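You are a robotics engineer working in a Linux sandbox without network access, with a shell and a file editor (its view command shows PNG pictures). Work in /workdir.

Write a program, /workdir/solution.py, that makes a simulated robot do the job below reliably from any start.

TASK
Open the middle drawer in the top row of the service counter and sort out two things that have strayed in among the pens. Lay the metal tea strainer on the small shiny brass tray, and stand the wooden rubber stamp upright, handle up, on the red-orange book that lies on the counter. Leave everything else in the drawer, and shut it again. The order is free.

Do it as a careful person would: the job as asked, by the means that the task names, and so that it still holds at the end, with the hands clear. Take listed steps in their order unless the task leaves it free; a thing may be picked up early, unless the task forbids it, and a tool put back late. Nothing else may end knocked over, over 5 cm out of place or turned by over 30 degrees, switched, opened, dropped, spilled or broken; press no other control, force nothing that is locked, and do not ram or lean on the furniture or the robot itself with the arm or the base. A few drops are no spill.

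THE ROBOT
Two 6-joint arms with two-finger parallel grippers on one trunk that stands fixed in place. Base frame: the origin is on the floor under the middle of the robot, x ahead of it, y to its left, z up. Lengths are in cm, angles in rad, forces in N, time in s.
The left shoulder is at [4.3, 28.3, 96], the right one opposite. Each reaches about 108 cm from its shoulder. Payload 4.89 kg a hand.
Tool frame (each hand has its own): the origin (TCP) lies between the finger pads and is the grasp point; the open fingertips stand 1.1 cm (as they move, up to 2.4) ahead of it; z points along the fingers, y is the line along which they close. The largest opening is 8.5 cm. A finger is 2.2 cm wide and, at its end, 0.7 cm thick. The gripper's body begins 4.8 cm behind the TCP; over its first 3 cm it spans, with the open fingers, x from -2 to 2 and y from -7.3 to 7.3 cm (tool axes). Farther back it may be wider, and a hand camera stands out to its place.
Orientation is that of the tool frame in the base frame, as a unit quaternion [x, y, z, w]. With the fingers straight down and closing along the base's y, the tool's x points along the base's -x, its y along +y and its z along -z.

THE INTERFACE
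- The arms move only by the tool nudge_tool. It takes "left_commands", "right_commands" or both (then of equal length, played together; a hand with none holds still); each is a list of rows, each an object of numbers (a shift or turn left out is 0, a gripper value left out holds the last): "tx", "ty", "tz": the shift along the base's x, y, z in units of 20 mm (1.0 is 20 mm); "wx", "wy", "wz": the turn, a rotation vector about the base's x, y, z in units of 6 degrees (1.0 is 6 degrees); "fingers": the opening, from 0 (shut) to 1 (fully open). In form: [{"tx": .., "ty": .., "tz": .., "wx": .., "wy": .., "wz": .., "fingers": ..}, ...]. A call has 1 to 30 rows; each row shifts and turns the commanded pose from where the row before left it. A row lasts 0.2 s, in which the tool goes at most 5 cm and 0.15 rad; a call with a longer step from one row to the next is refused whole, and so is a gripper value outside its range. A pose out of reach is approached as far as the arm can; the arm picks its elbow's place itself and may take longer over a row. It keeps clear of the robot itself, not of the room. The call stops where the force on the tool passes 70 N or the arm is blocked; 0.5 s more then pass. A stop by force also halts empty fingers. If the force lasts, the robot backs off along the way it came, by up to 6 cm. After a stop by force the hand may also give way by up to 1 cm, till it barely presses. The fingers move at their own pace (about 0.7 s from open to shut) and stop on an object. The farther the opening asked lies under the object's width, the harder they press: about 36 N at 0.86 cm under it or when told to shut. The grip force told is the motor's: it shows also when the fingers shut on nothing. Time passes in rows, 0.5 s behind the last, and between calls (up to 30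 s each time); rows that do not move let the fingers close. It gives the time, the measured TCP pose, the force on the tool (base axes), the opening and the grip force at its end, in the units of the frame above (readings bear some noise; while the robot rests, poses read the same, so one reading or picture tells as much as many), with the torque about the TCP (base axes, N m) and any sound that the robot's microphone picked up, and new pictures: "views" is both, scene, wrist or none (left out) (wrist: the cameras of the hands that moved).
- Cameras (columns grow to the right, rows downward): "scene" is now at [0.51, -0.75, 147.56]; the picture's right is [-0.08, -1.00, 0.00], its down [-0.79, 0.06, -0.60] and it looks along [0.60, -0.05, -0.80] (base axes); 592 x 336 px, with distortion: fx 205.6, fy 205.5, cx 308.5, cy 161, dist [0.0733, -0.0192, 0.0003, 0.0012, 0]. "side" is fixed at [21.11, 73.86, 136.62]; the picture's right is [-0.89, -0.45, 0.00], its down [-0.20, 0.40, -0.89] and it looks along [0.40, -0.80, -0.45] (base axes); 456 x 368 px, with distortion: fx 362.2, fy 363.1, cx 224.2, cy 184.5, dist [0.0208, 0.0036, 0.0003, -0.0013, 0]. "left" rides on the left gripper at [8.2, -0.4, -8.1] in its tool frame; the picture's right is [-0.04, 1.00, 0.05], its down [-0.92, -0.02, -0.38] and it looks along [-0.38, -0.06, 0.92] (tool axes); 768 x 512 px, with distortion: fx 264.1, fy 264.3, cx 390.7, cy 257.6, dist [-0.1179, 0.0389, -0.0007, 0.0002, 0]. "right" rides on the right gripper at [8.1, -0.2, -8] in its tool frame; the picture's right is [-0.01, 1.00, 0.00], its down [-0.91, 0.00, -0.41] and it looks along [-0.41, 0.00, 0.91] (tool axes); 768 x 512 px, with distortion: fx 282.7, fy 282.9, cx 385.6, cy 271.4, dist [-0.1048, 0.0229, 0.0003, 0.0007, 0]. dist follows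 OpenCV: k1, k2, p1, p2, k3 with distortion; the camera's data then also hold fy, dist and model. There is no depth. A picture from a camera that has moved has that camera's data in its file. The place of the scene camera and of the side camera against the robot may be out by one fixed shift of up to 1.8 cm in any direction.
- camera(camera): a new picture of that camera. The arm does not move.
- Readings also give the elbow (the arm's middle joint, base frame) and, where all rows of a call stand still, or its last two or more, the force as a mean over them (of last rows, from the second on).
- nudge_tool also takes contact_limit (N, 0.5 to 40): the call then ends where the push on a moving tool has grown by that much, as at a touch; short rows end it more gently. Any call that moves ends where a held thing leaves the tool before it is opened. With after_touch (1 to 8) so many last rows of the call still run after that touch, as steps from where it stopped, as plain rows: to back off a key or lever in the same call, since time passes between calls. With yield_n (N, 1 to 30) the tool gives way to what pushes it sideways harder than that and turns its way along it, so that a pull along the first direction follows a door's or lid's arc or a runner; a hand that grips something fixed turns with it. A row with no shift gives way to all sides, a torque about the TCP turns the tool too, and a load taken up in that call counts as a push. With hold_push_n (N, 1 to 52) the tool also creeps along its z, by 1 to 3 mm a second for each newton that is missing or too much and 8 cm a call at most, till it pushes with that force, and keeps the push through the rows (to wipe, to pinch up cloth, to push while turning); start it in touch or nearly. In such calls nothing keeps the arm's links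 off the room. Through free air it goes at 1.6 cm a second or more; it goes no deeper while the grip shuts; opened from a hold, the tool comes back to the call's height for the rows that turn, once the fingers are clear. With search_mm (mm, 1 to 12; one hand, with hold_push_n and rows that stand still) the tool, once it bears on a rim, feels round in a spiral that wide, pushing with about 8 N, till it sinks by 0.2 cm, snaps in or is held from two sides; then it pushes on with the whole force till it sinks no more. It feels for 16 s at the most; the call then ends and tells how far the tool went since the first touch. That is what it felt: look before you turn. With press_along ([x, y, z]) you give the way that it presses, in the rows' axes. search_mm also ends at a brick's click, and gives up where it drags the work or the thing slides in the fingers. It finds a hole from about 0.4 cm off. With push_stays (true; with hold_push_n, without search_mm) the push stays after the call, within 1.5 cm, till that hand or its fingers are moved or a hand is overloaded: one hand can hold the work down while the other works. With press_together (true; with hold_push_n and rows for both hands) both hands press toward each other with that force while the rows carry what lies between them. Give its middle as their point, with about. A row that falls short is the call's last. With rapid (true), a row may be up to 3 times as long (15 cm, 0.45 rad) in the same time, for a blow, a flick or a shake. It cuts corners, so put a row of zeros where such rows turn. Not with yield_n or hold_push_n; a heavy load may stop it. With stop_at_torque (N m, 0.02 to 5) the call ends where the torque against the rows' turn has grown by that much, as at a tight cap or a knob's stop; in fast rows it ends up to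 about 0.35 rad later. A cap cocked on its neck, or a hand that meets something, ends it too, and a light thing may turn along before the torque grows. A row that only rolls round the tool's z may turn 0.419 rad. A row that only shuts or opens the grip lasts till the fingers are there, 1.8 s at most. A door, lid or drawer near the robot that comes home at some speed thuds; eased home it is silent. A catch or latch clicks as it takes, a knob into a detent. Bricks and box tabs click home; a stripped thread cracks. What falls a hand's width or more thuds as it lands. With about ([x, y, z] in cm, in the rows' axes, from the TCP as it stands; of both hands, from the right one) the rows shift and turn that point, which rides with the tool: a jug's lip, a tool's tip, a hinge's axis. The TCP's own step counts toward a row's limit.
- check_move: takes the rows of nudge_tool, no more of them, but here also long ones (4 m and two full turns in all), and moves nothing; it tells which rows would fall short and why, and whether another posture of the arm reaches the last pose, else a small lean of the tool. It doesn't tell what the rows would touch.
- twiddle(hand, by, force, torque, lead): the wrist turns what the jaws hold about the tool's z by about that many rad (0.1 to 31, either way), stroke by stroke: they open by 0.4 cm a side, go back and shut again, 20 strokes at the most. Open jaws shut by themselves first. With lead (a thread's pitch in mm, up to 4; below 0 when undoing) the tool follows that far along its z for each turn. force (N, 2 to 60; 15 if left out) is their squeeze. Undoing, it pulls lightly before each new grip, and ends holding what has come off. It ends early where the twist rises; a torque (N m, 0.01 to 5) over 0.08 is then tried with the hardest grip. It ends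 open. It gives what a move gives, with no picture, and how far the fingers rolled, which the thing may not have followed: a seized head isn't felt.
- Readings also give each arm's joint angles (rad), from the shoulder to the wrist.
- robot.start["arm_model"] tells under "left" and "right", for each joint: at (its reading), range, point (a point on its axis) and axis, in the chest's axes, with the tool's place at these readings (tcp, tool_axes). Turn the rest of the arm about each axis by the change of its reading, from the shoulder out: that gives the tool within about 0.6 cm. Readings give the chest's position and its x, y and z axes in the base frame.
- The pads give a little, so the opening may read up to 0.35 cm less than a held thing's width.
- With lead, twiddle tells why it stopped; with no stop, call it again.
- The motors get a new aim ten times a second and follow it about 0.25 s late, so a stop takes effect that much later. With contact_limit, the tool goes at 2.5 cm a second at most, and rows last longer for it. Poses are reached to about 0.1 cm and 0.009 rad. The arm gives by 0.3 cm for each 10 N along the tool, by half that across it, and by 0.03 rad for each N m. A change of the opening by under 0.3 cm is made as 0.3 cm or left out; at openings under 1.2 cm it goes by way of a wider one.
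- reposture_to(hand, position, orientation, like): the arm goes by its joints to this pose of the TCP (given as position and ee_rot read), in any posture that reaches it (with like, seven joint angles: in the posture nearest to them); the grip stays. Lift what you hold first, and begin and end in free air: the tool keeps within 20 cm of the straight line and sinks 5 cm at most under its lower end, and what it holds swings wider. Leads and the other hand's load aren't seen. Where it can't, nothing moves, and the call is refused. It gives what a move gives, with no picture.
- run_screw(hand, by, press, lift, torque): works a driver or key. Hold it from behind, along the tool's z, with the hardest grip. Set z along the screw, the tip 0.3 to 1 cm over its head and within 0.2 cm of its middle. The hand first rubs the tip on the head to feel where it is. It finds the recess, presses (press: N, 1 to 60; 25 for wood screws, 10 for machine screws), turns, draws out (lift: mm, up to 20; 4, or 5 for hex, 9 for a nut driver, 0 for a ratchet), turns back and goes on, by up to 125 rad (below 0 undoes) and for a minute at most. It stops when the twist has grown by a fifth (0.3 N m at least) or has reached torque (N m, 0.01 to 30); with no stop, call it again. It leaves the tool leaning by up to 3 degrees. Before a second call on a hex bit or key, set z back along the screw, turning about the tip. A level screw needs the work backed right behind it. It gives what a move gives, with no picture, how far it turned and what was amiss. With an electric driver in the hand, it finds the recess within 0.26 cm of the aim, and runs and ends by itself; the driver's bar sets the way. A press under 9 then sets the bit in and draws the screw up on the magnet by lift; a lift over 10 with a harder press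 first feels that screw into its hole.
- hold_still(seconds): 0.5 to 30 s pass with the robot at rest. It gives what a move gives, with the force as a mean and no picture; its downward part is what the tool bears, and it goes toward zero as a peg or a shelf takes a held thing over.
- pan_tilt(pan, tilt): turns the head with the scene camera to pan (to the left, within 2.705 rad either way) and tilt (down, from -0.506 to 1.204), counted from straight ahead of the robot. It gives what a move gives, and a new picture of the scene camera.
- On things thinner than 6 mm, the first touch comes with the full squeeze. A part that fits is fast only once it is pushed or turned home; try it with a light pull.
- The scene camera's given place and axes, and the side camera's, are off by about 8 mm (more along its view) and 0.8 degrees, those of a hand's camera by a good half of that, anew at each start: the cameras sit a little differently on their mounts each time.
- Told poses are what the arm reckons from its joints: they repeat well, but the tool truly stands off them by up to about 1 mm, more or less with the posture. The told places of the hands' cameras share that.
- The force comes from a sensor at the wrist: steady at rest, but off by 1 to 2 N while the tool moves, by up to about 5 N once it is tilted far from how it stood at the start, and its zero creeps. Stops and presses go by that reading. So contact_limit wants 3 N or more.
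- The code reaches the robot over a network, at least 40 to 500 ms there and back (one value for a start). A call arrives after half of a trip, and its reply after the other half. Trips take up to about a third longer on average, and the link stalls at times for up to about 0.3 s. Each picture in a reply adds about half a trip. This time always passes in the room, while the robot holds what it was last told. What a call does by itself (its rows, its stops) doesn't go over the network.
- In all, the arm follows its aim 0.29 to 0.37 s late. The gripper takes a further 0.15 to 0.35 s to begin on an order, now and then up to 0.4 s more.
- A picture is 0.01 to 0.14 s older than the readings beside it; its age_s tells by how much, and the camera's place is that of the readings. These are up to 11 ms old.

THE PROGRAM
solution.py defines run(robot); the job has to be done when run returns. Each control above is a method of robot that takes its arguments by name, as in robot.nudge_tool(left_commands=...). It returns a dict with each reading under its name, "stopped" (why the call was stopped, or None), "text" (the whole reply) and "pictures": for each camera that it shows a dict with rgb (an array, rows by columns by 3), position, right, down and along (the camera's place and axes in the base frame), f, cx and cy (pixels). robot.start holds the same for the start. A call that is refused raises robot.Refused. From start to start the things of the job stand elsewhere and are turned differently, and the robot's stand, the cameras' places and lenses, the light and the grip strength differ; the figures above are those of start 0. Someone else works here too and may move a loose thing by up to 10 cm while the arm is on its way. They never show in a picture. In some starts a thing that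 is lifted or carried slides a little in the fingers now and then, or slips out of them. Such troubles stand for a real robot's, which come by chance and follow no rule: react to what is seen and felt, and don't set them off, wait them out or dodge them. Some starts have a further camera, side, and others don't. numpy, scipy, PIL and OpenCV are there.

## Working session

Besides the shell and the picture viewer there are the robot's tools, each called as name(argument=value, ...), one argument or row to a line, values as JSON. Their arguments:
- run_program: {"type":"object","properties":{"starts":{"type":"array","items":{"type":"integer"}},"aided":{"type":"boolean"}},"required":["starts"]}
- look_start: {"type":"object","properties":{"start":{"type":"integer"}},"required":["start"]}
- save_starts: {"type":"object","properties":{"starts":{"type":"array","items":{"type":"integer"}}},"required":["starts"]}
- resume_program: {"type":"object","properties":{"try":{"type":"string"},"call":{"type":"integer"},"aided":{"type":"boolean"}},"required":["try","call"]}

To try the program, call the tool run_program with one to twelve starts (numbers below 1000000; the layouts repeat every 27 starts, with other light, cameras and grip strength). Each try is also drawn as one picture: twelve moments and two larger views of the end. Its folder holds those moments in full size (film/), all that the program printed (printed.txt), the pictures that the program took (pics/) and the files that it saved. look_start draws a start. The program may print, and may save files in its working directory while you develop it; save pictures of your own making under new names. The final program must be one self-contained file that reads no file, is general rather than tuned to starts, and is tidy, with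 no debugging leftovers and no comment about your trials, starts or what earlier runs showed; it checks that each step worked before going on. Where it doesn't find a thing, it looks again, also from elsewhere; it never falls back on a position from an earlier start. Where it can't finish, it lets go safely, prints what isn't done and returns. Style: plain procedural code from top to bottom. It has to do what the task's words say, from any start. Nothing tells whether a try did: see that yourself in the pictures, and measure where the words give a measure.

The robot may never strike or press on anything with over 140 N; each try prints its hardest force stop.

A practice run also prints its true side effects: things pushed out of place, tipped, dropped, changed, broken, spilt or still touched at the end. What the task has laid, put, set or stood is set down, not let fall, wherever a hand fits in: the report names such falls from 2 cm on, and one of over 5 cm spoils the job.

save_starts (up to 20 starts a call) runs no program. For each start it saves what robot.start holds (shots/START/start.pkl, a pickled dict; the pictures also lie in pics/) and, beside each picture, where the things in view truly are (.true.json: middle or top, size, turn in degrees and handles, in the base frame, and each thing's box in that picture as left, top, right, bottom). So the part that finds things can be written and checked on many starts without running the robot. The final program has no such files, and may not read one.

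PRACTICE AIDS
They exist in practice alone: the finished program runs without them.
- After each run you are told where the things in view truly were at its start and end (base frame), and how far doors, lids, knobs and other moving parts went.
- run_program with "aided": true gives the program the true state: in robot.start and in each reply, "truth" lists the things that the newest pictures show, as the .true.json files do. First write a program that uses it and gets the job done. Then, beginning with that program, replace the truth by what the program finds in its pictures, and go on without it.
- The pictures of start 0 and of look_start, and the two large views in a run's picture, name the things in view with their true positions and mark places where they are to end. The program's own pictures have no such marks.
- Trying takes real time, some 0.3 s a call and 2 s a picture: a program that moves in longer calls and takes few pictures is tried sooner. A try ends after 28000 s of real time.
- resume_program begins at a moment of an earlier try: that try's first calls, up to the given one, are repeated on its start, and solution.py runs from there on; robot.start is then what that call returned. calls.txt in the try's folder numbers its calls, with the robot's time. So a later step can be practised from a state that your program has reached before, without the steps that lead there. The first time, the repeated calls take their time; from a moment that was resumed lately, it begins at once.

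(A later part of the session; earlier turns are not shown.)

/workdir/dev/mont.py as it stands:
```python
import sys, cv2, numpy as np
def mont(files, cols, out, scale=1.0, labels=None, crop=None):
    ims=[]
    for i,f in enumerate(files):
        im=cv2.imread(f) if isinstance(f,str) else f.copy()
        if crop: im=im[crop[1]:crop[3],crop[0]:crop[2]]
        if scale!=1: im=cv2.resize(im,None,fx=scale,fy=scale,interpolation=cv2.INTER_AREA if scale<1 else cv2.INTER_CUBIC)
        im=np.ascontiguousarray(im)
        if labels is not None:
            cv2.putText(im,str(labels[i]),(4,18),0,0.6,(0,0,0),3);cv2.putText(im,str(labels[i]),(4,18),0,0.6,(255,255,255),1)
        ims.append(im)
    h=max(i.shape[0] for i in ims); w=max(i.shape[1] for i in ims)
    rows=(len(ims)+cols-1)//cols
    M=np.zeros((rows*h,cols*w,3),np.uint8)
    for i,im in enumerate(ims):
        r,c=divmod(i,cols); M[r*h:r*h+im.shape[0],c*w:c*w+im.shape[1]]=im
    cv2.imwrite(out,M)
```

View /workdir/dev/m0.png

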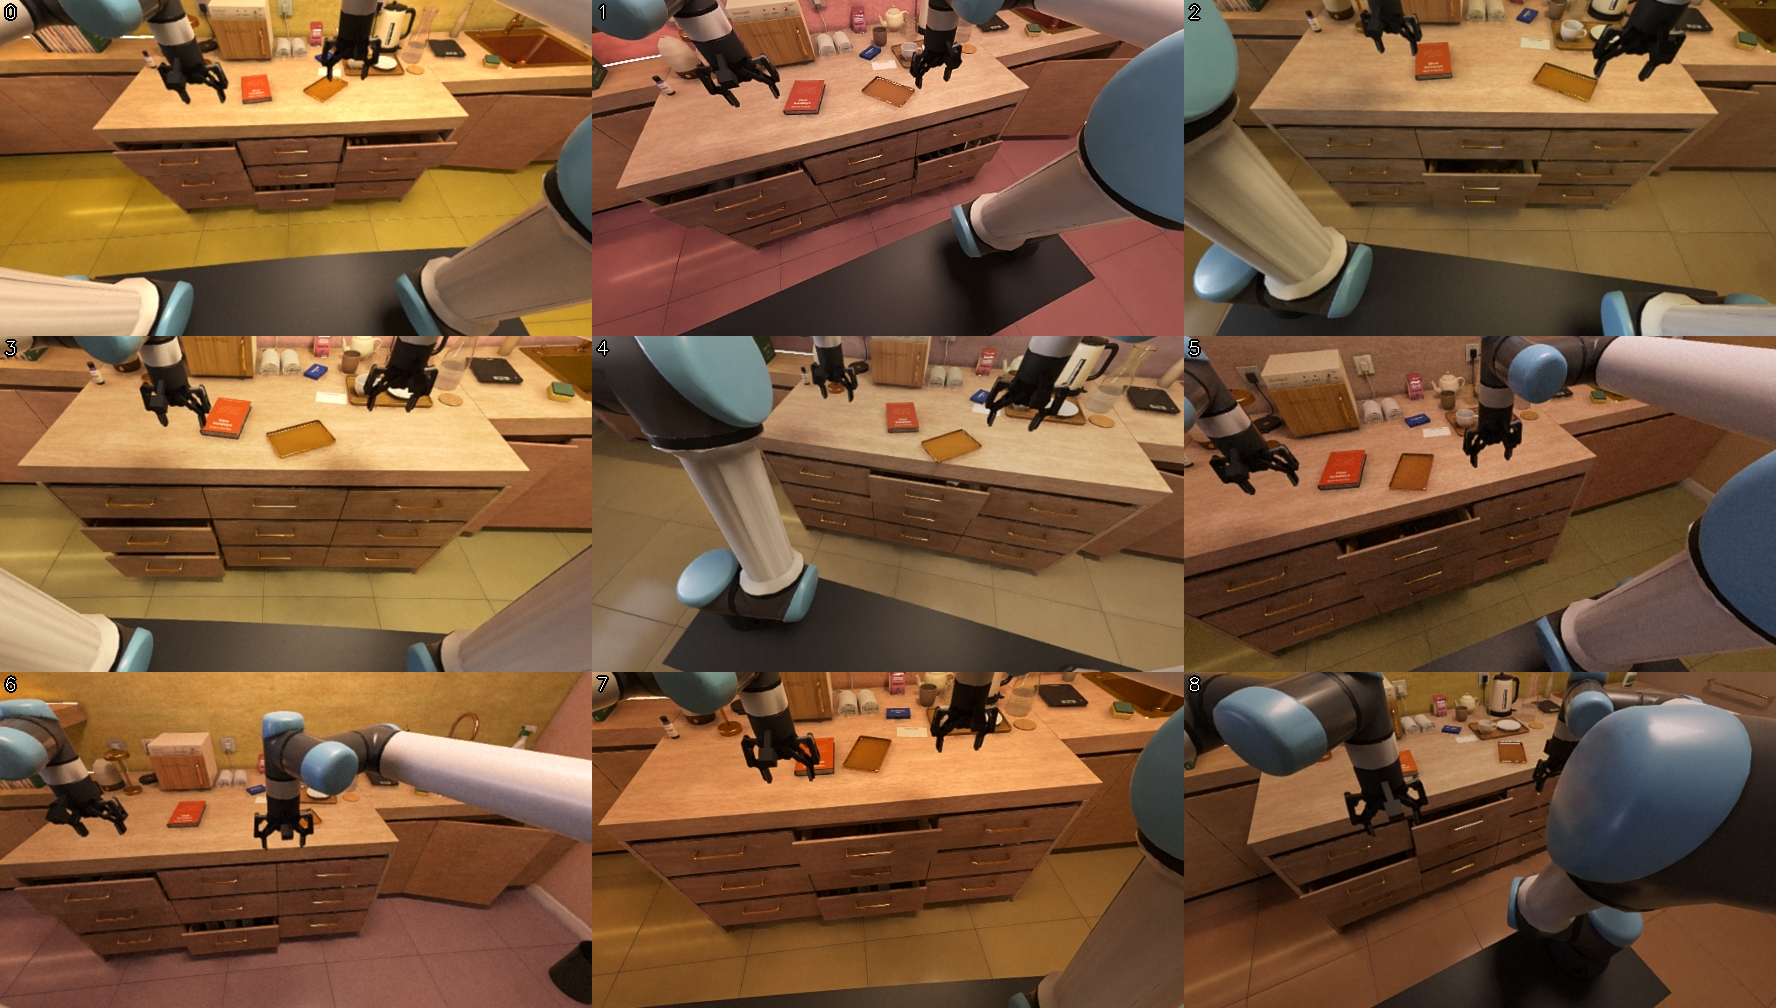

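View /workdir/dev/m1.png

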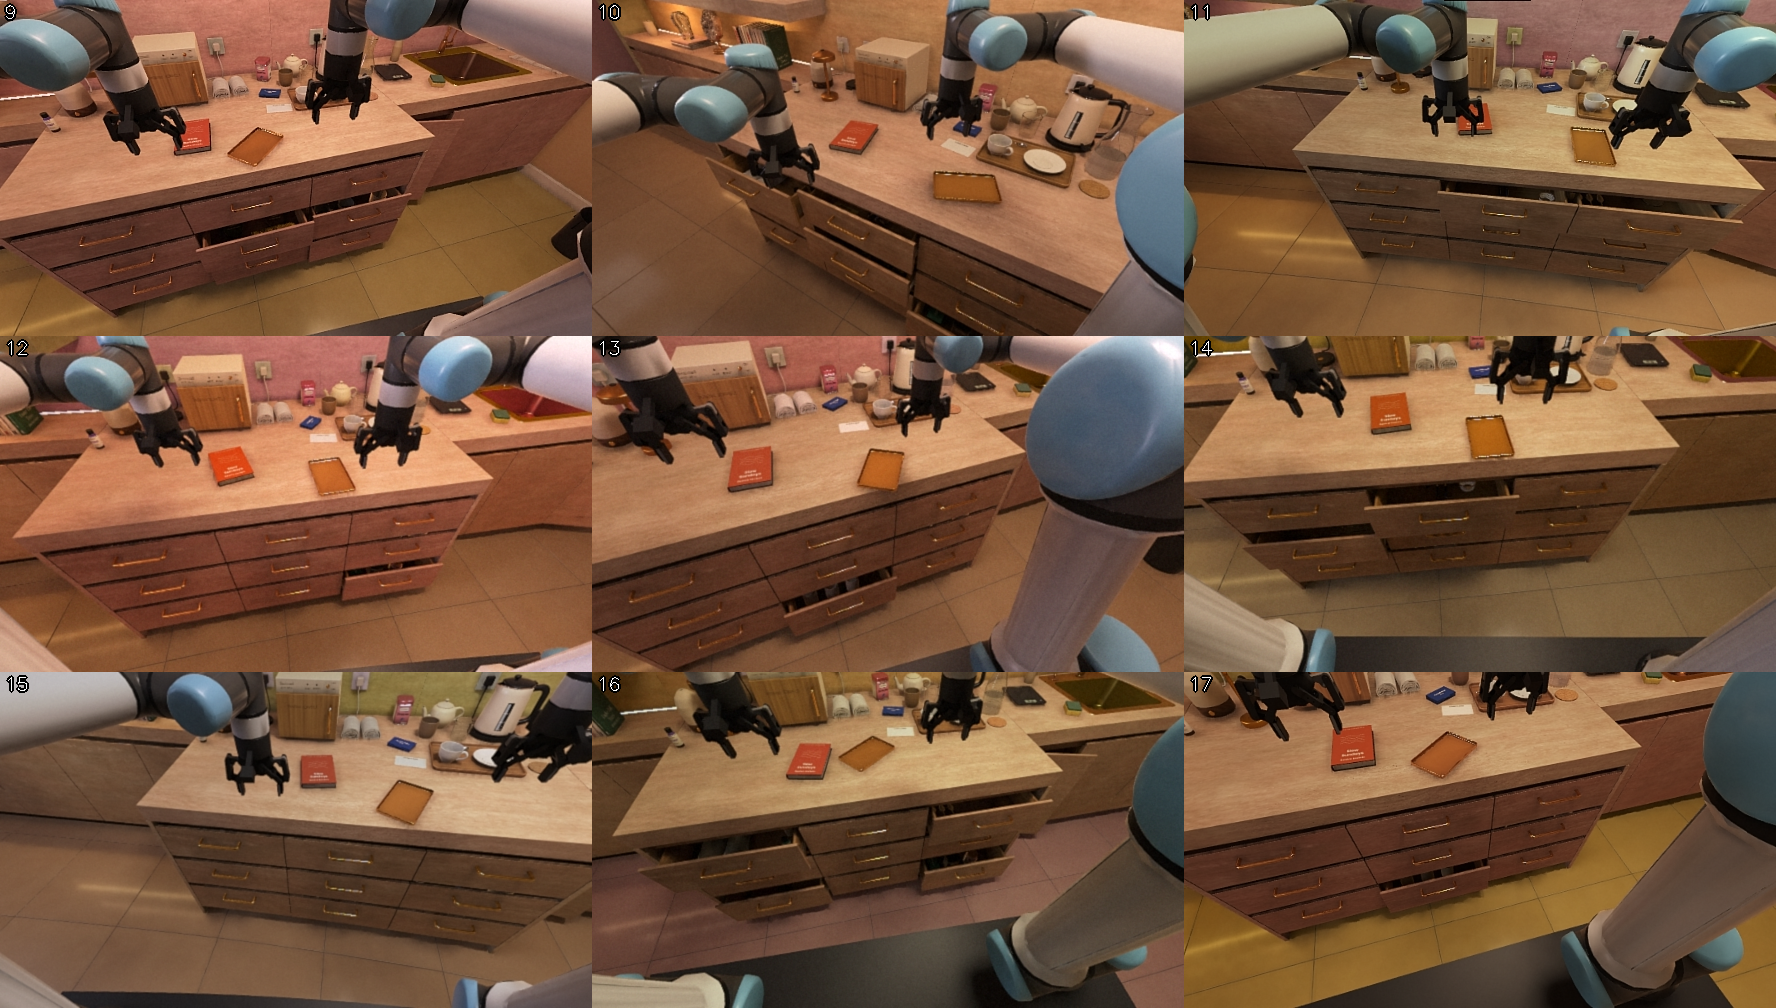

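```bash
cd /workdir; python3 -c "
import sys; sys.path.insert(0,'dev')
from mont import mont
R=[5,6,8,10,13,19]
mont([f'shots/{s}/pics/000_{c}.png' for s in R for c in ('right','left')],4,f'dev/m0.png',scale=0.6,labels=[f'{s}{c}' for s in R for c in 'rl'])
"
```

```text
(no output)
```

View /workdir/dev/m0.png

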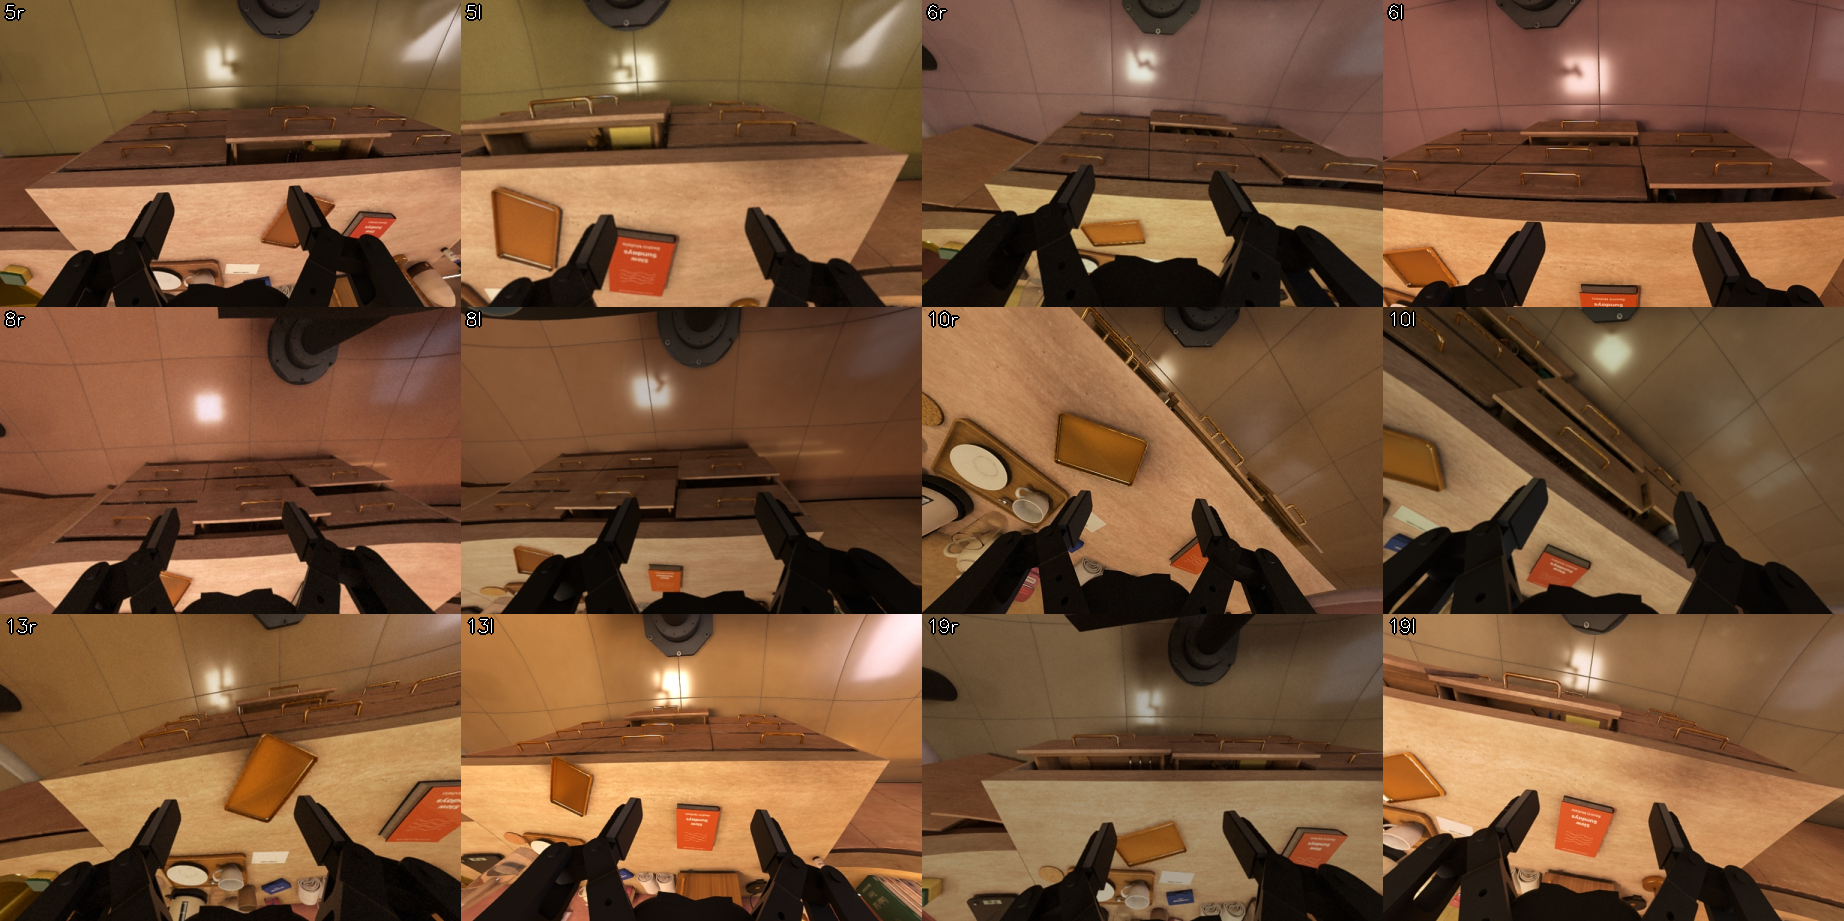

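```bash
cd /workdir; cat > dev/geo.py <<'E'
import pickle,json,glob,sys,os
import numpy as np, cv2
def load(s):
    d=pickle.load(open(f'/workdir/shots/{s}/start.pkl','rb'))
    T={}
    for f in glob.glob(f'/workdir/shots/{s}/pics/*.true.json'):
        for t in json.load(open(f))['things']: T[t['name']]=t
    return d,T
def project(p,P):
    P=np.asarray(P,float)-np.asarray(p['position'])
    z=P@np.asarray(p['along']); zz=np.maximum(z,1e-3)
    x=P@np.asarray(p['right'])/zz; y=P@np.asarray(p['down'])/zz
    k1,k2,p1,p2,k3=p['dist']
    r2=x*x+y*y; g=1+r2*(k1+r2*(k2+r2*k3))
    u=p['f']*(x*g+2*p1*x*y+p2*(r2+2*x*x))+p['cx']; v=p['fy']*(y*g+p1*(r2+2*y*y)+2*p2*x*y)+p['cy']
    bad=(z<1)|(r2>4)
    return np.stack([np.where(bad,-1e4,u),np.where(bad,-1e4,v)],-1)
def ray(p,uv):
    K=np.array([[p['f'],0,p['cx']],[0,p['fy'],p['cy']],[0,0,1.]])
    q=cv2.undistortPointsIter(np.asarray(uv,float).reshape(-1,1,2),K,np.asarray(p['dist'],float),None,None,(3,100,1e-9)).reshape(-1,2)
    d=q[:,:1]*np.asarray(p['right'])+q[:,1:]*np.asarray(p['down'])+np.asarray(p['along'])
    return d/np.linalg.norm(d,axis=1,keepdims=True)
def onz(p,uv,z):
    d=ray(p,uv); o=np.asarray(p['position']); return o+d*((z-o[2])/d[:,2])[:,None]
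def tri(obs):
    A=np.zeros((3,3));b=np.zeros(3)
    for p,uv in obs:
        d=ray(p,uv)[0];M=np.eye(3)-np.outer(d,d);A+=M;b+=M@np.asarray(p['position'])
    return np.linalg.solve(A,b)
def cframe(T):
    D=T['middle top drawer']; h=np.array(D['handles'][0]); c=np.array(D['centre'])
    a=(c-h)*[1,1,0]; a/=np.linalg.norm(a)
    o=h+a*D['now']; o[2]=h[2]+15.7
    return o,np.array([a,np.cross([0,0,1],a),[0,0,1]])
def warp(p,P):
    m=project(p,P).astype(np.float32)
    return cv2.remap(p['rgb'],m[...,0],m[...,1],cv2.INTER_LINEAR)
E
python3 -c "
import sys; sys.path.insert(0,'dev')
from geo import *
from mont import mont
ims=[]
for s in [0,10]:
  d,T=load(s); o,A=cframe(T)
  for c in ['scene','left','right']:
    p=d['pictures'][c]
    X,Y=np.meshgrid(np.arange(80,-20,-.25),np.arange(110,-110,-.25),indexing='ij')
    P=o+X[...,None]*A[0]+Y[...,None]*A[1]
    im=warp(p,P)[...,::-1].copy()
    for x in range(-20,81,20): cv2.line(im,(0,(80-x)*4),(880,(80-x)*4),(255,255,0),1)
    for y in range(-100,101,20): cv2.line(im,((110-y)*4,0),((110-y)*4,400),(255,255,0),1)
    ims.append(im)
mont([ims[i] for i in [0,3,1,4,2,5]],2,'dev/m0.png')
d,T=load(0)
print(onz(d['pictures']['scene'],[[100,277],[400,250],[465,248]],80))
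d,T=load(1)
print(onz(d['pictures']['scene'],[[1094-592,278],[800-592,288]],80))
"
```

```text
[[ 15.97467398  56.1026124   80.        ]
 [ 15.3200818  -29.89363352  80.        ]
 [ 14.76760287 -49.31018212  80.        ]]
[[-12.24821637 -57.01188004  80.        ]
 [ 14.23855163  18.54071834  80.        ]]
```

View /workdir/dev/m0.png

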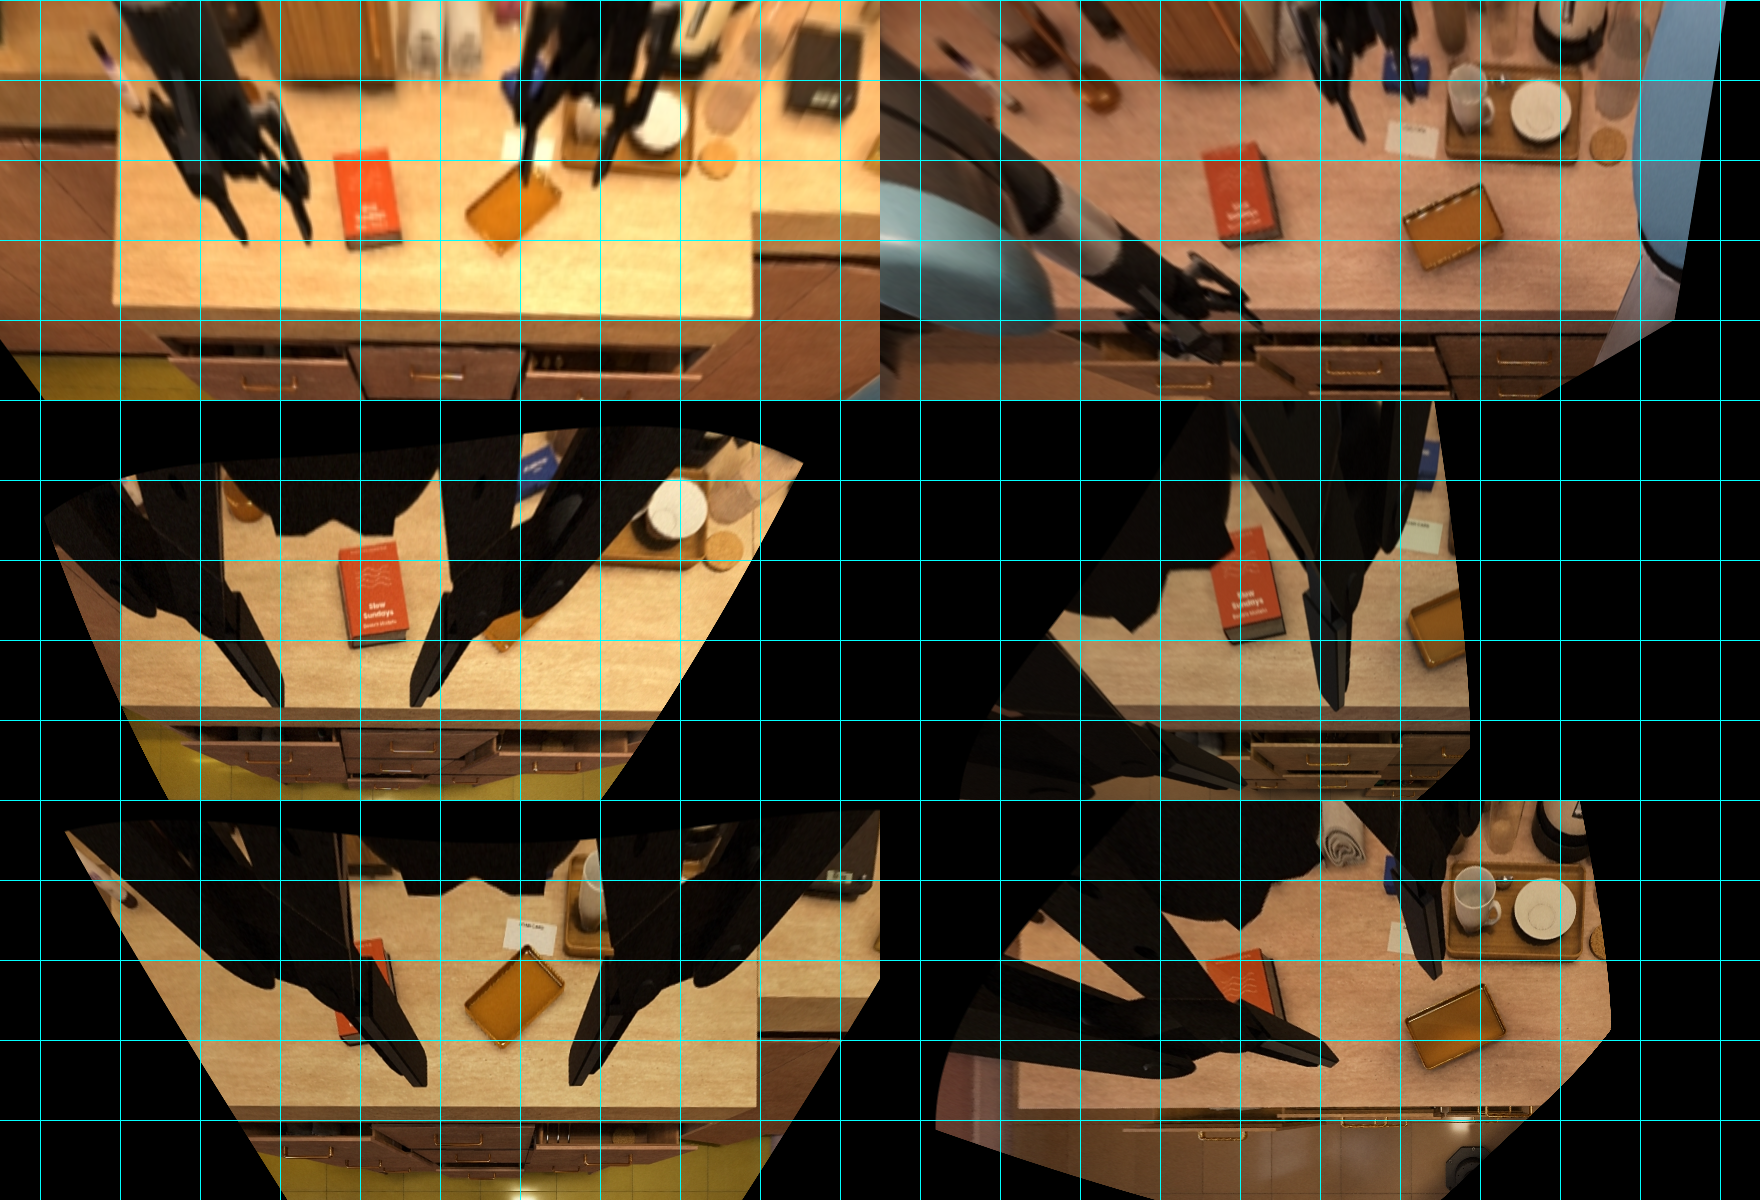

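```bash
cd /workdir; cat > solution.py <<'E'
import pickle
import numpy as np
from scipy.spatial.transform import Rotation as Rot

S = {}
UP = np.array([0., 0., 1.])

def pose(hand):
    r = S['last']
    return np.array(r[hand + '_position'], float), Rot.from_quat(r[hand + '_ee_rot']).as_matrix()

def rows_to(p0, R0, p1, R1, step=4.5, turn=0.14, fingers=None):
    d = p1 - p0
    w = Rot.from_matrix(R1 @ R0.T).as_rotvec()
    n = int(max(1, np.ceil(np.linalg.norm(d) / step), np.ceil(np.linalg.norm(w) / turn)))
    row = dict(zip(('tx', 'ty', 'tz', 'wx', 'wy', 'wz'), map(float, np.r_[d / n / 2, np.degrees(w) / n / 6])))
    if fingers is not None:
        row['fingers'] = fingers
    return [dict(row) for _ in range(n)]

def move(robot, hand, p, R, step=4.5, fingers=None, **kw):
    rows = rows_to(*pose(hand), np.array(p, float), R, step, fingers=fingers)
    for i in range(0, len(rows), 30):
        r = S['last'] = robot.nudge_tool(**{hand + '_commands': rows[i:i + 30]}, **kw)
        if r['stopped']:
            break
    q, Q = pose(hand)
    print('move', hand, np.round(p, 2), 'err', np.round(q - p, 2), round(Rot.from_matrix(Q @ R.T).magnitude(), 3), r['stopped'], r[hand + '_force'], r[hand + '_width'], r[hand + '_finger_force'], r[hand+'_joint angles'], r['time_s'])
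    return r

def tool(z, y):
    z = np.array(z, float); z /= np.linalg.norm(z)
    y = np.array(y, float); y = y - z * (y @ z); y /= np.linalg.norm(y)
    return np.column_stack([np.cross(y, z), y, z])

def shot(robot, cam, tag):
    r = robot.camera(camera=cam)
    S['shots'].append((tag, cam, r['pictures'][cam], r.get('truth'), {k: v for k, v in S['last'].items() if k not in ('pictures',)}))
    return r

def run(robot):
    S['last'] = robot.start
    S['shots'] = []
    T = {t['name']: t for t in robot.start['truth']} if isinstance(robot.start['truth'], list) else None
    print(robot.start['truth'])
    D = T['middle top drawer']
    h = np.array(D['handles'][0]); a = (np.array(D['centre']) - h) * [1, 1, 0]; a /= np.linalg.norm(a)
    b = np.cross(UP, a)
    hand = 'right'
    th = np.radians(45)
    z = a * np.sin(th) - UP * np.cos(th)
    R = tool(z, b)
    move(robot, hand, h - z * 30 + UP * 10, R)
    r = shot(robot, hand, 'h0'); print(r['text']); print(r.keys())
    move(robot, hand, h - z * 15, R)
    print(S['last']['text']); print(S['last'].keys())
    shot(robot, hand, 'h1')
    R = tool(z, a)
    move(robot, hand, h - z * 10, R, fingers=0.4)
    shot(robot, hand, 'h2')
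    move(robot, hand, h + z * -0.3, R, step=1, contact_limit=8)
    shot(robot, hand, 'h3')
    shot(robot, 'side', 'h3')
    S['last'] = robot.nudge_tool(right_commands=[{'fingers': 0}])
    print(S['last']['text'])
    p, _ = pose(hand)
    rows = rows_to(p, R, p - a * (40 - D['now']), R, 1.5)
    r = robot.check_move(right_commands=rows); print(r)
    for k in range(1, 5):
        r = move(robot, hand, p - a * (39 - D['now']) * k / 4, R, step=1.0)
        print(r['text'])
    shot(robot, 'scene', 'open')
    shot(robot, 'side', 'open')
    S['last'] = robot.nudge_tool(right_commands=[{'fingers': 0.4}])
    p, _ = pose(hand)
    move(robot, hand, p - z * 4, R)
    move(robot, hand, p - z * 4 + UP * 25, R, fingers=1)
    R = tool(-UP, b)
    move(robot, hand, p + a * 20 + UP * 25, R)
    r = shot(robot, hand, 'in'); print(r['truth'])
    move(robot, hand, p + a * 24 + UP * 10, R)
    r = shot(robot, hand, 'in'); print(r['truth'])
    shot(robot, 'scene', 'open')
    pickle.dump(S['shots'], open('shots.pkl', 'wb'))
E
```

```text
(no output)
```

run_program(
  starts=[0],
  aided=true,
)

```text
start 0: the program ran to its end; ended at 32 s after 25 calls; force stops 0; side effects: none; picture: runs/003_start0/film.png
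truly, at the start (base frame, cm): middle top drawer middle [90.3, 0.8, 61.7], slid to 0.0 (shut 0.0, open 40.0); book middle [97.3, 17.7, 85.8], turned -81.0 degrees; brass tray top [97.1, -18.6, 85.0], turned -47.0 degrees
truly, at the end (base frame, cm): middle top drawer middle [68.0, 1.0, 61.7], slid to 22.29 (shut 0.0, open 40.0); rubber stamp middle [86.1, 19.2, 61.9], turned -135.0 degrees; book middle [97.3, 17.7, 85.8], turned -81.0 degrees; tea strainer middle [66.7, -7.0, 60.4], turned 174.0 degrees; brass tray top [97.1, -18.6, 85.0], turned -47.0 degrees; pen middle [77.1, -0.2, 58.5], turned -3.0 degrees; pen middle [78.1, 3.3, 58.5], turned -6.0 degrees; paper slip middle [59.3, 15.1, 58.0], its own corners [[55.5, 21.5, 58.0], [55.4, 8.8, 58.0], [63.0, 8.7, 58.0], [63.1, 21.4, 58.0]], 100% lying open; cover of slow sundays middle [97.4, 17.6, 87.1], turned to -0.0 degrees (shut 0.0, open 178.0); brass tray middle [97.1, -18.6, 85.3], turned -47.0 degrees; cap middle [77.4, 35.4, 65.7], turned -91.0 degrees; scent bottle middle [77.4, 35.4, 62.1], turned -91.0 degrees; scent bottle middle [85.4, 35.3, 62.1], turned -91.0 degrees; middle second drawer middle [90.2, 0.8, 40.3], slid to 0.0 (shut 0.0, open 40.0)
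truly, parts that move: middle top drawer slides from 0 (shut) to 400 (open) mm: 0 at the start, 0 to 222.9 on the way, 222.9 at the end; cover of slow sundays turns from 0 (shut) to 178 (open) degrees: -0 at the start, -0 to -0 on the way, -0 at the end; middle second drawer slides from 0 (shut) to 400 (open) mm: 0 at the start, 0 to 0 on the way, 0 at the end
s': [[63.0, 8.7, 58.0], [63.1, 21.4, 58.0], [55.5, 21.5, 58.0], [55.4, 8.8, 58.0]], 'top_z': 58.1, 'own_corners': [[55.5, 21.5, 58.0], [55.4, 8.8, 58.0], [63.0, 8.7, 58.0], [63.1, 21.4, 58.0]], 'lies_open': 1.0}]
move right [68.8   1.09 79.21] err [-0.03 -0.01 -0.06] 0.005 None [0.0, -0.4, 0.0] 8.48 0.0 [0.424, 0.845, 0.0, 1.288, 2.133, 1.571, 0.438] 31.6
[{'name': 'middle top drawer', 'centre': [68.0, 1.0, 61.7], 'handles': [[45.0, 1.2, 68.9]], 'moves': 'slides', 'axis': [-1.0, 0.01, 0.0], 'now': 22.29, 'shut_open': [0.0, 40.0]}, {'name': 'rubber stamp', 'centre': [86.1, 19.2, 61.9], 'size': [6.2, 3.0, 7.8], 'yaw': -135.0, 'tilt': 0, 'foot_top_z': [58.0, 65.8]}, {'name': 'book', 'centre': [97.3, 17.7, 85.8], 'size': [2.3, 13.9, 21.0], 'yaw': -81.0, 'tilt': 90, 'foot_top_z': [84.6, 86.9]}, {'name': 'tea strainer', 'centre': [66.7, -7.0, 60.4], 'size': [18.4, 6.5, 4.7], 'yaw': 174.0, 'tilt': 3, 'foot_top_z': [57.9, 62.9], 'handles': [[70.7, -7.4, 59.4]]}, {'name': 'brass tray', 'top': [97.1, -18.6, 85.0], 'size': [21.4, 13.4], 'yaw': -47.0}, {'name': 'pen', 'centre': [77.1, -0.2, 58.5], 'size': [13.3, 1.1, 1.0], 'yaw': -3.0, 'tilt': 0, 'foot_top_z': [58.0, 59.0]}, {'name': 'pen', 'centre': [78.1, 3.3, 58.5], 'size': [13.3, 1.1, 1.0], 'yaw': -6.0, 'tilt': 0, 'foot_top_z': [58.0, 59.0]}, {'name': 'paper slip', 'centre': [59.3, 15.1, 58.0], 'corners': [[63.0, 8.7, 58.0], [63.1, 21.4, 58.0], [55.5, 21.5, 58.0], [55.4,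 8.8, 58.0]], 'top_z': 58.1, 'own_corners': [[55.5, 21.5, 58.0], [55.4, 8.8, 58.0], [63.0, 8.7, 58.0], [63.1, 21.4, 58.0]], 'lies_open': 1.0}, {'name': 'cover of slow sundays', 'centre': [97.4, 17.6, 87.1], 'handles': [[98.3, 11.3, 87.1]], 'moves': 'turns', 'axis': [-0.99, -0.15, 0.0], 'pivot': [96.4, 24.2, 87.1], 'now': -0.0, 'shut_open': [0.0, 178.0]}, {'name': 'brass tray', 'centre': [97.1, -18.6, 85.3], 'size': [22.0, 14.0, 1.4], 'yaw': -47.0, 'tilt': 0, 'foot_top_z': [84.6, 86.0]}, {'name': 'cap', 'centre': [77.4, 35.4, 65.7], 'size': [2.3, 2.3, 1.7], 'yaw': -91.0, 'tilt': 0, 'foot_top_z': [64.9, 66.6]}, {'name': 'scent bottle', 'centre': [77.4, 35.4, 62.1], 'size': [3.3, 3.3, 8.2], 'yaw': -91.0, 'tilt': 0, 'foot_top_z': [58.0, 66.2]}, {'name': 'scent bottle', 'centre': [85.4, 35.3, 62.1], 'size': [3.3, 3.3, 8.2], 'yaw': -91.0, 'tilt': 0, 'foot_top_z': [58.0, 66.2]}, {'name': 'middle second drawer', 'centre': [90.2, 0.8, 40.3], 'handles': [[67.3, 1.0, 48.1]], 'moves': 'slides', 'axis': [-1.0, 0.01, 0.0], 'now': 0.0, 'shut_open': [0.0, 40.0]}]
```

```bash
cd /workdir; ls runs/003_start0 runs/003_start0/*/; cut -c1-420 runs/003_start0/printed.txt | grep -v '^left_\|^chest\|^head' | head -120; cat runs/003_start0/calls.txt | cut -c1-200 | head -8
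```

```text
runs/003_start0:
calls.txt
film
film.png
pics
printed.txt
shots.pkl
solution.py

runs/003_start0/film/:
00_0s.png
01_7s.png
02_7s.png
03_13s.png
04_19s.png
05_19s.png
06_21s.png
07_21s.png
08_27s.png
09_32s.png
10_32s.png
11_32s.png

runs/003_start0/pics/:
000_left.json
000_left.png
000_right.json
000_right.png
000_scene.json
000_scene.png
000_side.json
000_side.png
002_right.json
002_right.png
004_right.json
004_right.png
007_right.json
007_right.png
009_right.json
009_right.png
010_side.json
010_side.png
019_scene.json
019_scene.png
020_side.json
020_side.png
026_right.json
026_right.png
028_right.json
028_right.png
029_scene.json
029_scene.png
[{'name': 'middle top drawer', 'centre': [90.3, 0.8, 61.7], 'handles': [[67.3, 1.0, 68.9]], 'moves': 'slides', 'axis': [-1.0, 0.01, 0.0], 'now': 0.0, 'shut_open': [0.0, 40.0]}, {'name': 'book', 'centre': [97.3, 17.7, 85.8], 'size': [2.3, 13.9, 21.0], 'yaw': -81.0, 'tilt': 90, 'foot_top_z': [84.6, 86.9]}, {'name': 'brass tray', 'top': [97.1, -18.6, 85.0], 'size': [21.4, 13.4], 'yaw': -47.0}]
move right [ 46.09   1.18 100.11] err [-0.11  0.02  0.02] 0.002 None [-0.8, 1.1, 0.5] 8.52 0.0 [0.808, 0.223, 0.0, 2.068, 2.892, 2.114, 0.646] 1.9
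taken
dict_keys(['stopped', 'text', 'taken', 'truth', 'pictures'])
move right [56.69  1.09 79.51] err [ 0.07 -0.04  0.01] 0.003 None [-1.1, 0.4, 1.1] 8.52 0.1 [0.661, 0.773, 0.0, 1.962, 3.402, 2.025, 0.51] 3.9
time_s: 3.9
right_position: [56.76, 1.05, 79.52]
right_ee_rot: [0.004, 0.924, -0.001, 0.384]
right_force: [-1.1, 0.4, 1.1]
right_torque: [-0.04, 0.05, -0.07]
right_width: 8.52
right_finger_force: 0.1
right_joint angles: [0.661, 0.773, 0.0, 1.962, 3.402, 2.025, 0.51]
right_elbow: [29.0, -23.21, 126.41]
right joints allow a turn about the tool's z of: [2.443, -3.491]
dict_keys(['stopped', 'text', 'time_s', 'left_position', 'left_ee_rot', 'left_force', 'left_torque', 'left_width', 'left_finger_force', 'left_joint angles', 'left_elbow', 'right_position', 'right_ee_rot', 'right_force', 'right_torque', 'right_width', 'right_finger_force', 'right_joint angles', 'right_elbow', "right joints allow a turn about the tool's z of", 'chest position', 'chest axes', 'head pan, tilt', 'truth', 
move right [60.23  1.06 75.97] err [ 0.05 -0.01 -0.12] 0.006 None [-1.4, 0.3, 0.7] 3.4 0.0 [0.62, 0.881, 0.0, 1.874, 3.438, 1.993, 2.047] 7.1
move right [67.09  1.   69.11] err [-0.02  0.05  0.09] 0.005 None [-0.8, 1.1, -0.3] 3.4 0.1 [0.557, 1.079, 0.0, 1.669, 3.445, 1.96, 1.988] 11.7
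time_s: 13.4
right_position: [67.09, 1.05, 69.21]
right_ee_rot: [0.655, 0.652, 0.268, 0.272]
right_force: [-0.5, 0.2, 1.8]
right_mean force: [-1.15, 1.04, 0.14]
right_torque: [0.03, 0.03, 0.0]
right_width: 1.16
right_finger_force: 35.4
right_joint angles: [0.557, 1.079, 0.0, 1.667, 3.445, 1.96, 1.988]
right_elbow: [37.4, -21.61, 116.11]
right joints allow a turn about the tool's z of: [1.047, -5.061]
{'stopped': None, 'text': "right hand would fall short: row 16, 17, 18, 19, 20, 21, 22, 23, 24, 25, 26, 27 (row 16: the arm would meet the robot's body; short by 1.3 cm and 0.0 rad; no clear posture reaches the last pose from here; it does with the tool turned by [0.0, 0.262, 0.0] rad about the base axes)", 'right hand would fall short': "row 16, 17, 18, 19, 20, 21, 22, 23, 24, 25, 26, 27 (row 16: the arm would meet 
move right [57.34  1.13 69.21] err [0.08 0.03 0.  ] 0.004 None [2.4, 1.5, 0.7] 1.16 35.2 [0.656, 1.023, 0.0, 1.876, 3.566, 2.021, 2.073] 16.2
time_s: 16.2
right_position: [57.42, 1.16, 69.21]
right_ee_rot: [0.655, 0.652, 0.27, 0.272]
right_force: [2.4, 1.5, 0.7]
right_torque: [-0.2, 0.07, -0.23]
right_width: 1.16
right_finger_force: 35.2
right_joint angles: [0.656, 1.023, 0.0, 1.876, 3.566, 2.021, 2.073]
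right_elbow: [34.29, -19.3, 118.18]
right joints allow a turn about the tool's z of: [0.873, -5.061]
move right [47.59  1.22 69.21] err [0.07 0.03 0.01] 0.003 None [2.6, 1.3, 0.4] 1.16 35.5 [0.784, 0.984, 0.0, 2.044, 3.641, 2.098, 2.192] 18.9
time_s: 18.9
right_position: [47.66, 1.25, 69.22]
right_ee_rot: [0.655, 0.651, 0.27, 0.272]
right_force: [2.6, 1.3, 0.4]
right_torque: [-0.48, 0.01, -0.57]
right_width: 1.16
right_finger_force: 35.5
right_joint angles: [0.784, 0.984, 0.0, 2.044, 3.641, 2.098, 2.192]
right_elbow: [30.61, -16.49, 119.5]
right joints allow a turn about the tool's z of: [0.873, -5.236]
move right [37.84  1.3  69.21] err [ 6.98 -0.    0.  ] 0.003 None [1.7, 1.0, 4.2] 1.16 35.8 [0.829, 0.976, 0.0, 2.084, 3.646, 2.128, 2.238] 20.5
time_s: 20.5
right_position: [44.82, 1.3, 69.21]
right_ee_rot: [0.656, 0.65, 0.269, 0.273]
right_force: [1.7, 1.0, 4.2]
right_torque: [-0.49, 0.03, -0.28]
right_width: 1.16
right_finger_force: 35.8
right_joint angles: [0.829, 0.976, 0.0, 2.084, 3.646, 2.128, 2.238]
right_elbow: [29.21, -15.59, 119.8]
right hand out of reach, approached as far as the arm can: row 4 (row 4: the arm would meet the robot's body; short by 1.0 cm and 0.0 rad)
right joints allow a turn about the tool's z of: [0.698, -5.236]
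move right [28.09  1.39 69.21] err [16.72 -0.09  0.  ] 0.007 None [2.4, 1.2, 2.7] 1.16 35.6 [0.831, 0.976, 0.0, 2.082, 3.643, 2.129, 2.239] 21.4
time_s: 21.4
right_position: [44.81, 1.3, 69.21]
right_ee_rot: [0.656, 0.65, 0.268, 0.275]
right_force: [2.4, 1.2, 2.7]
right_torque: [-0.49, -0.03, -0.59]
right_width: 1.16
right_finger_force: 35.6
right_joint angles: [0.831, 0.976, 0.0, 2.082, 3.643, 2.129, 2.239]
right_elbow: [29.21, -15.59, 119.8]
right hand out of reach, approached as far as the arm can: row 1 (row 1: the arm would meet the robot's body; short by 1.0 cm and 0.0 rad)
right joints allow a turn about the tool's z of: [0.698, -5.236]
move right [41.97  1.32 72.04] err [ 2.73 -0.02 -2.73] 0.005 None [0.0, 0.6, 0.1] 3.44 0.1 [0.831, 0.972, 0.0, 2.087, 3.648, 2.126, 2.243] 24.6
move right [41.97  1.32 97.04] err [-0.04 -0.07  0.05] 0.005 None [-0.8, 0.6, -0.4] 8.48 0.1 [0.874, 0.237, 0.0, 2.149, 2.953, 2.149, 2.283] 26.7
move right [64.8   1.13 94.21] err [ 0.04  0.03 -0.04] 0.005 None [-0.4, 0.0, -0.1] 8.48 0.0 [0.449, 0.614, 0.0, 1.276, 1.892, 1.574, 0.454] 30.0
[{'name': 'middle top drawer', 'centre': [68.0, 1.0, 61.7], 'handles': [[45.0, 1.2, 68.9]], 'moves': 'slides', 'axis': [-1.0, 0.01, 0.0], 'now': 22.29, 'shut_open': [0.0, 40.0]}, {'name': 'rubber stamp', 'centre': [86.1, 19.2, 61.9], 'size': [6.2, 3.0, 7.8], 'yaw': -135.0, 'tilt': 0, 'foot_top_z': [58.0, 65.8]}, {'name': 'book', 'centre': [97.3, 17.7, 85.8], 'size': [2.3, 13.9, 21.0], 'yaw': -81.0, 'tilt': 90, 'foot_
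move right [68.8   1.09 79.21] err [-0.03 -0.01 -0.06] 0.005 None [0.0, -0.4, 0.0] 8.48 0.0 [0.424, 0.845, 0.0, 1.288, 2.133, 1.571, 0.438] 31.6
[{'name': 'middle top drawer', 'centre': [68.0, 1.0, 61.7], 'handles': [[45.0, 1.2, 68.9]], 'moves': 'slides', 'axis': [-1.0, 0.01, 0.0], 'now': 22.29, 'shut_open': [0.0, 40.0]}, {'name': 'rubber stamp', 'centre': [86.1, 19.2, 61.9], 'size': [6.2, 3.0, 7.8], 'yaw': -135.0, 'tilt': 0, 'foot_top_z': [58.0, 65.8]}, {'name': 'book', 'centre': [97.3, 17.7, 85.8], 'size': [2.3, 13.9, 21.0], 'yaw': -81.0, 'tilt': 90, 'foot_
1 1.9 s nudge_tool
2 2.0 s camera
3 3.9 s nudge_tool
4 4.0 s camera
5 7.1 s nudge_tool
6 7.2 s camera
7 11.7 s nudge_tool
8 11.8 s camera
```

View /workdir/runs/003_start0/film.png

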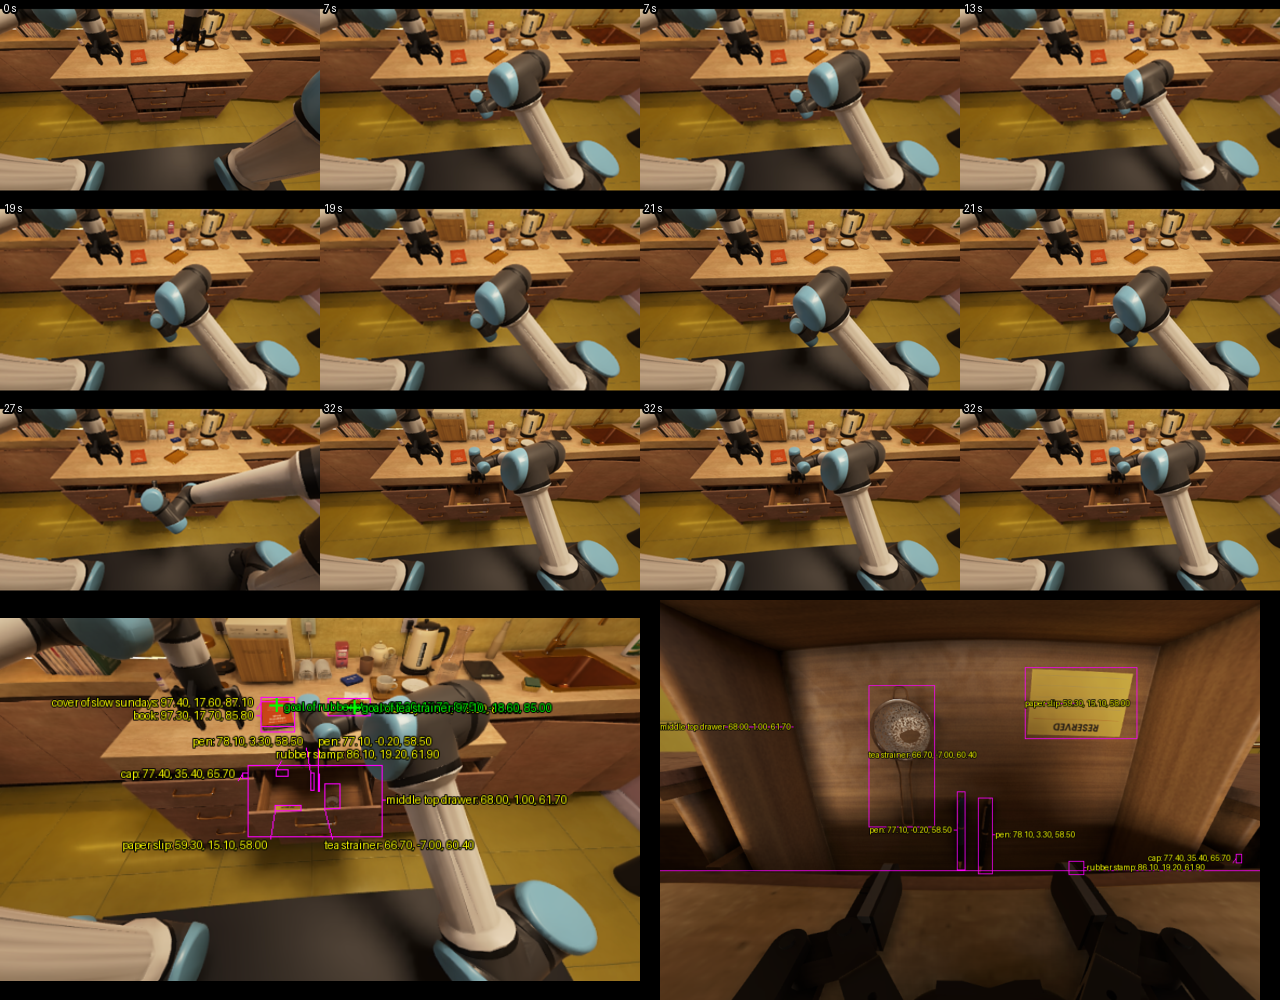

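```bash
cd /workdir; python3 -c "
import sys; sys.path.insert(0,'dev')
from mont import mont
mont([f'runs/003_start0/pics/{n}.png' for n in ['002_right','004_right','009_right','026_right']],2,f'dev/m0.png')
mont([f'runs/003_start0/pics/{n}.png' for n in ['010_side','020_side']],2,f'dev/m1.png',scale=1.5)
"
```

```text
(no output)
```

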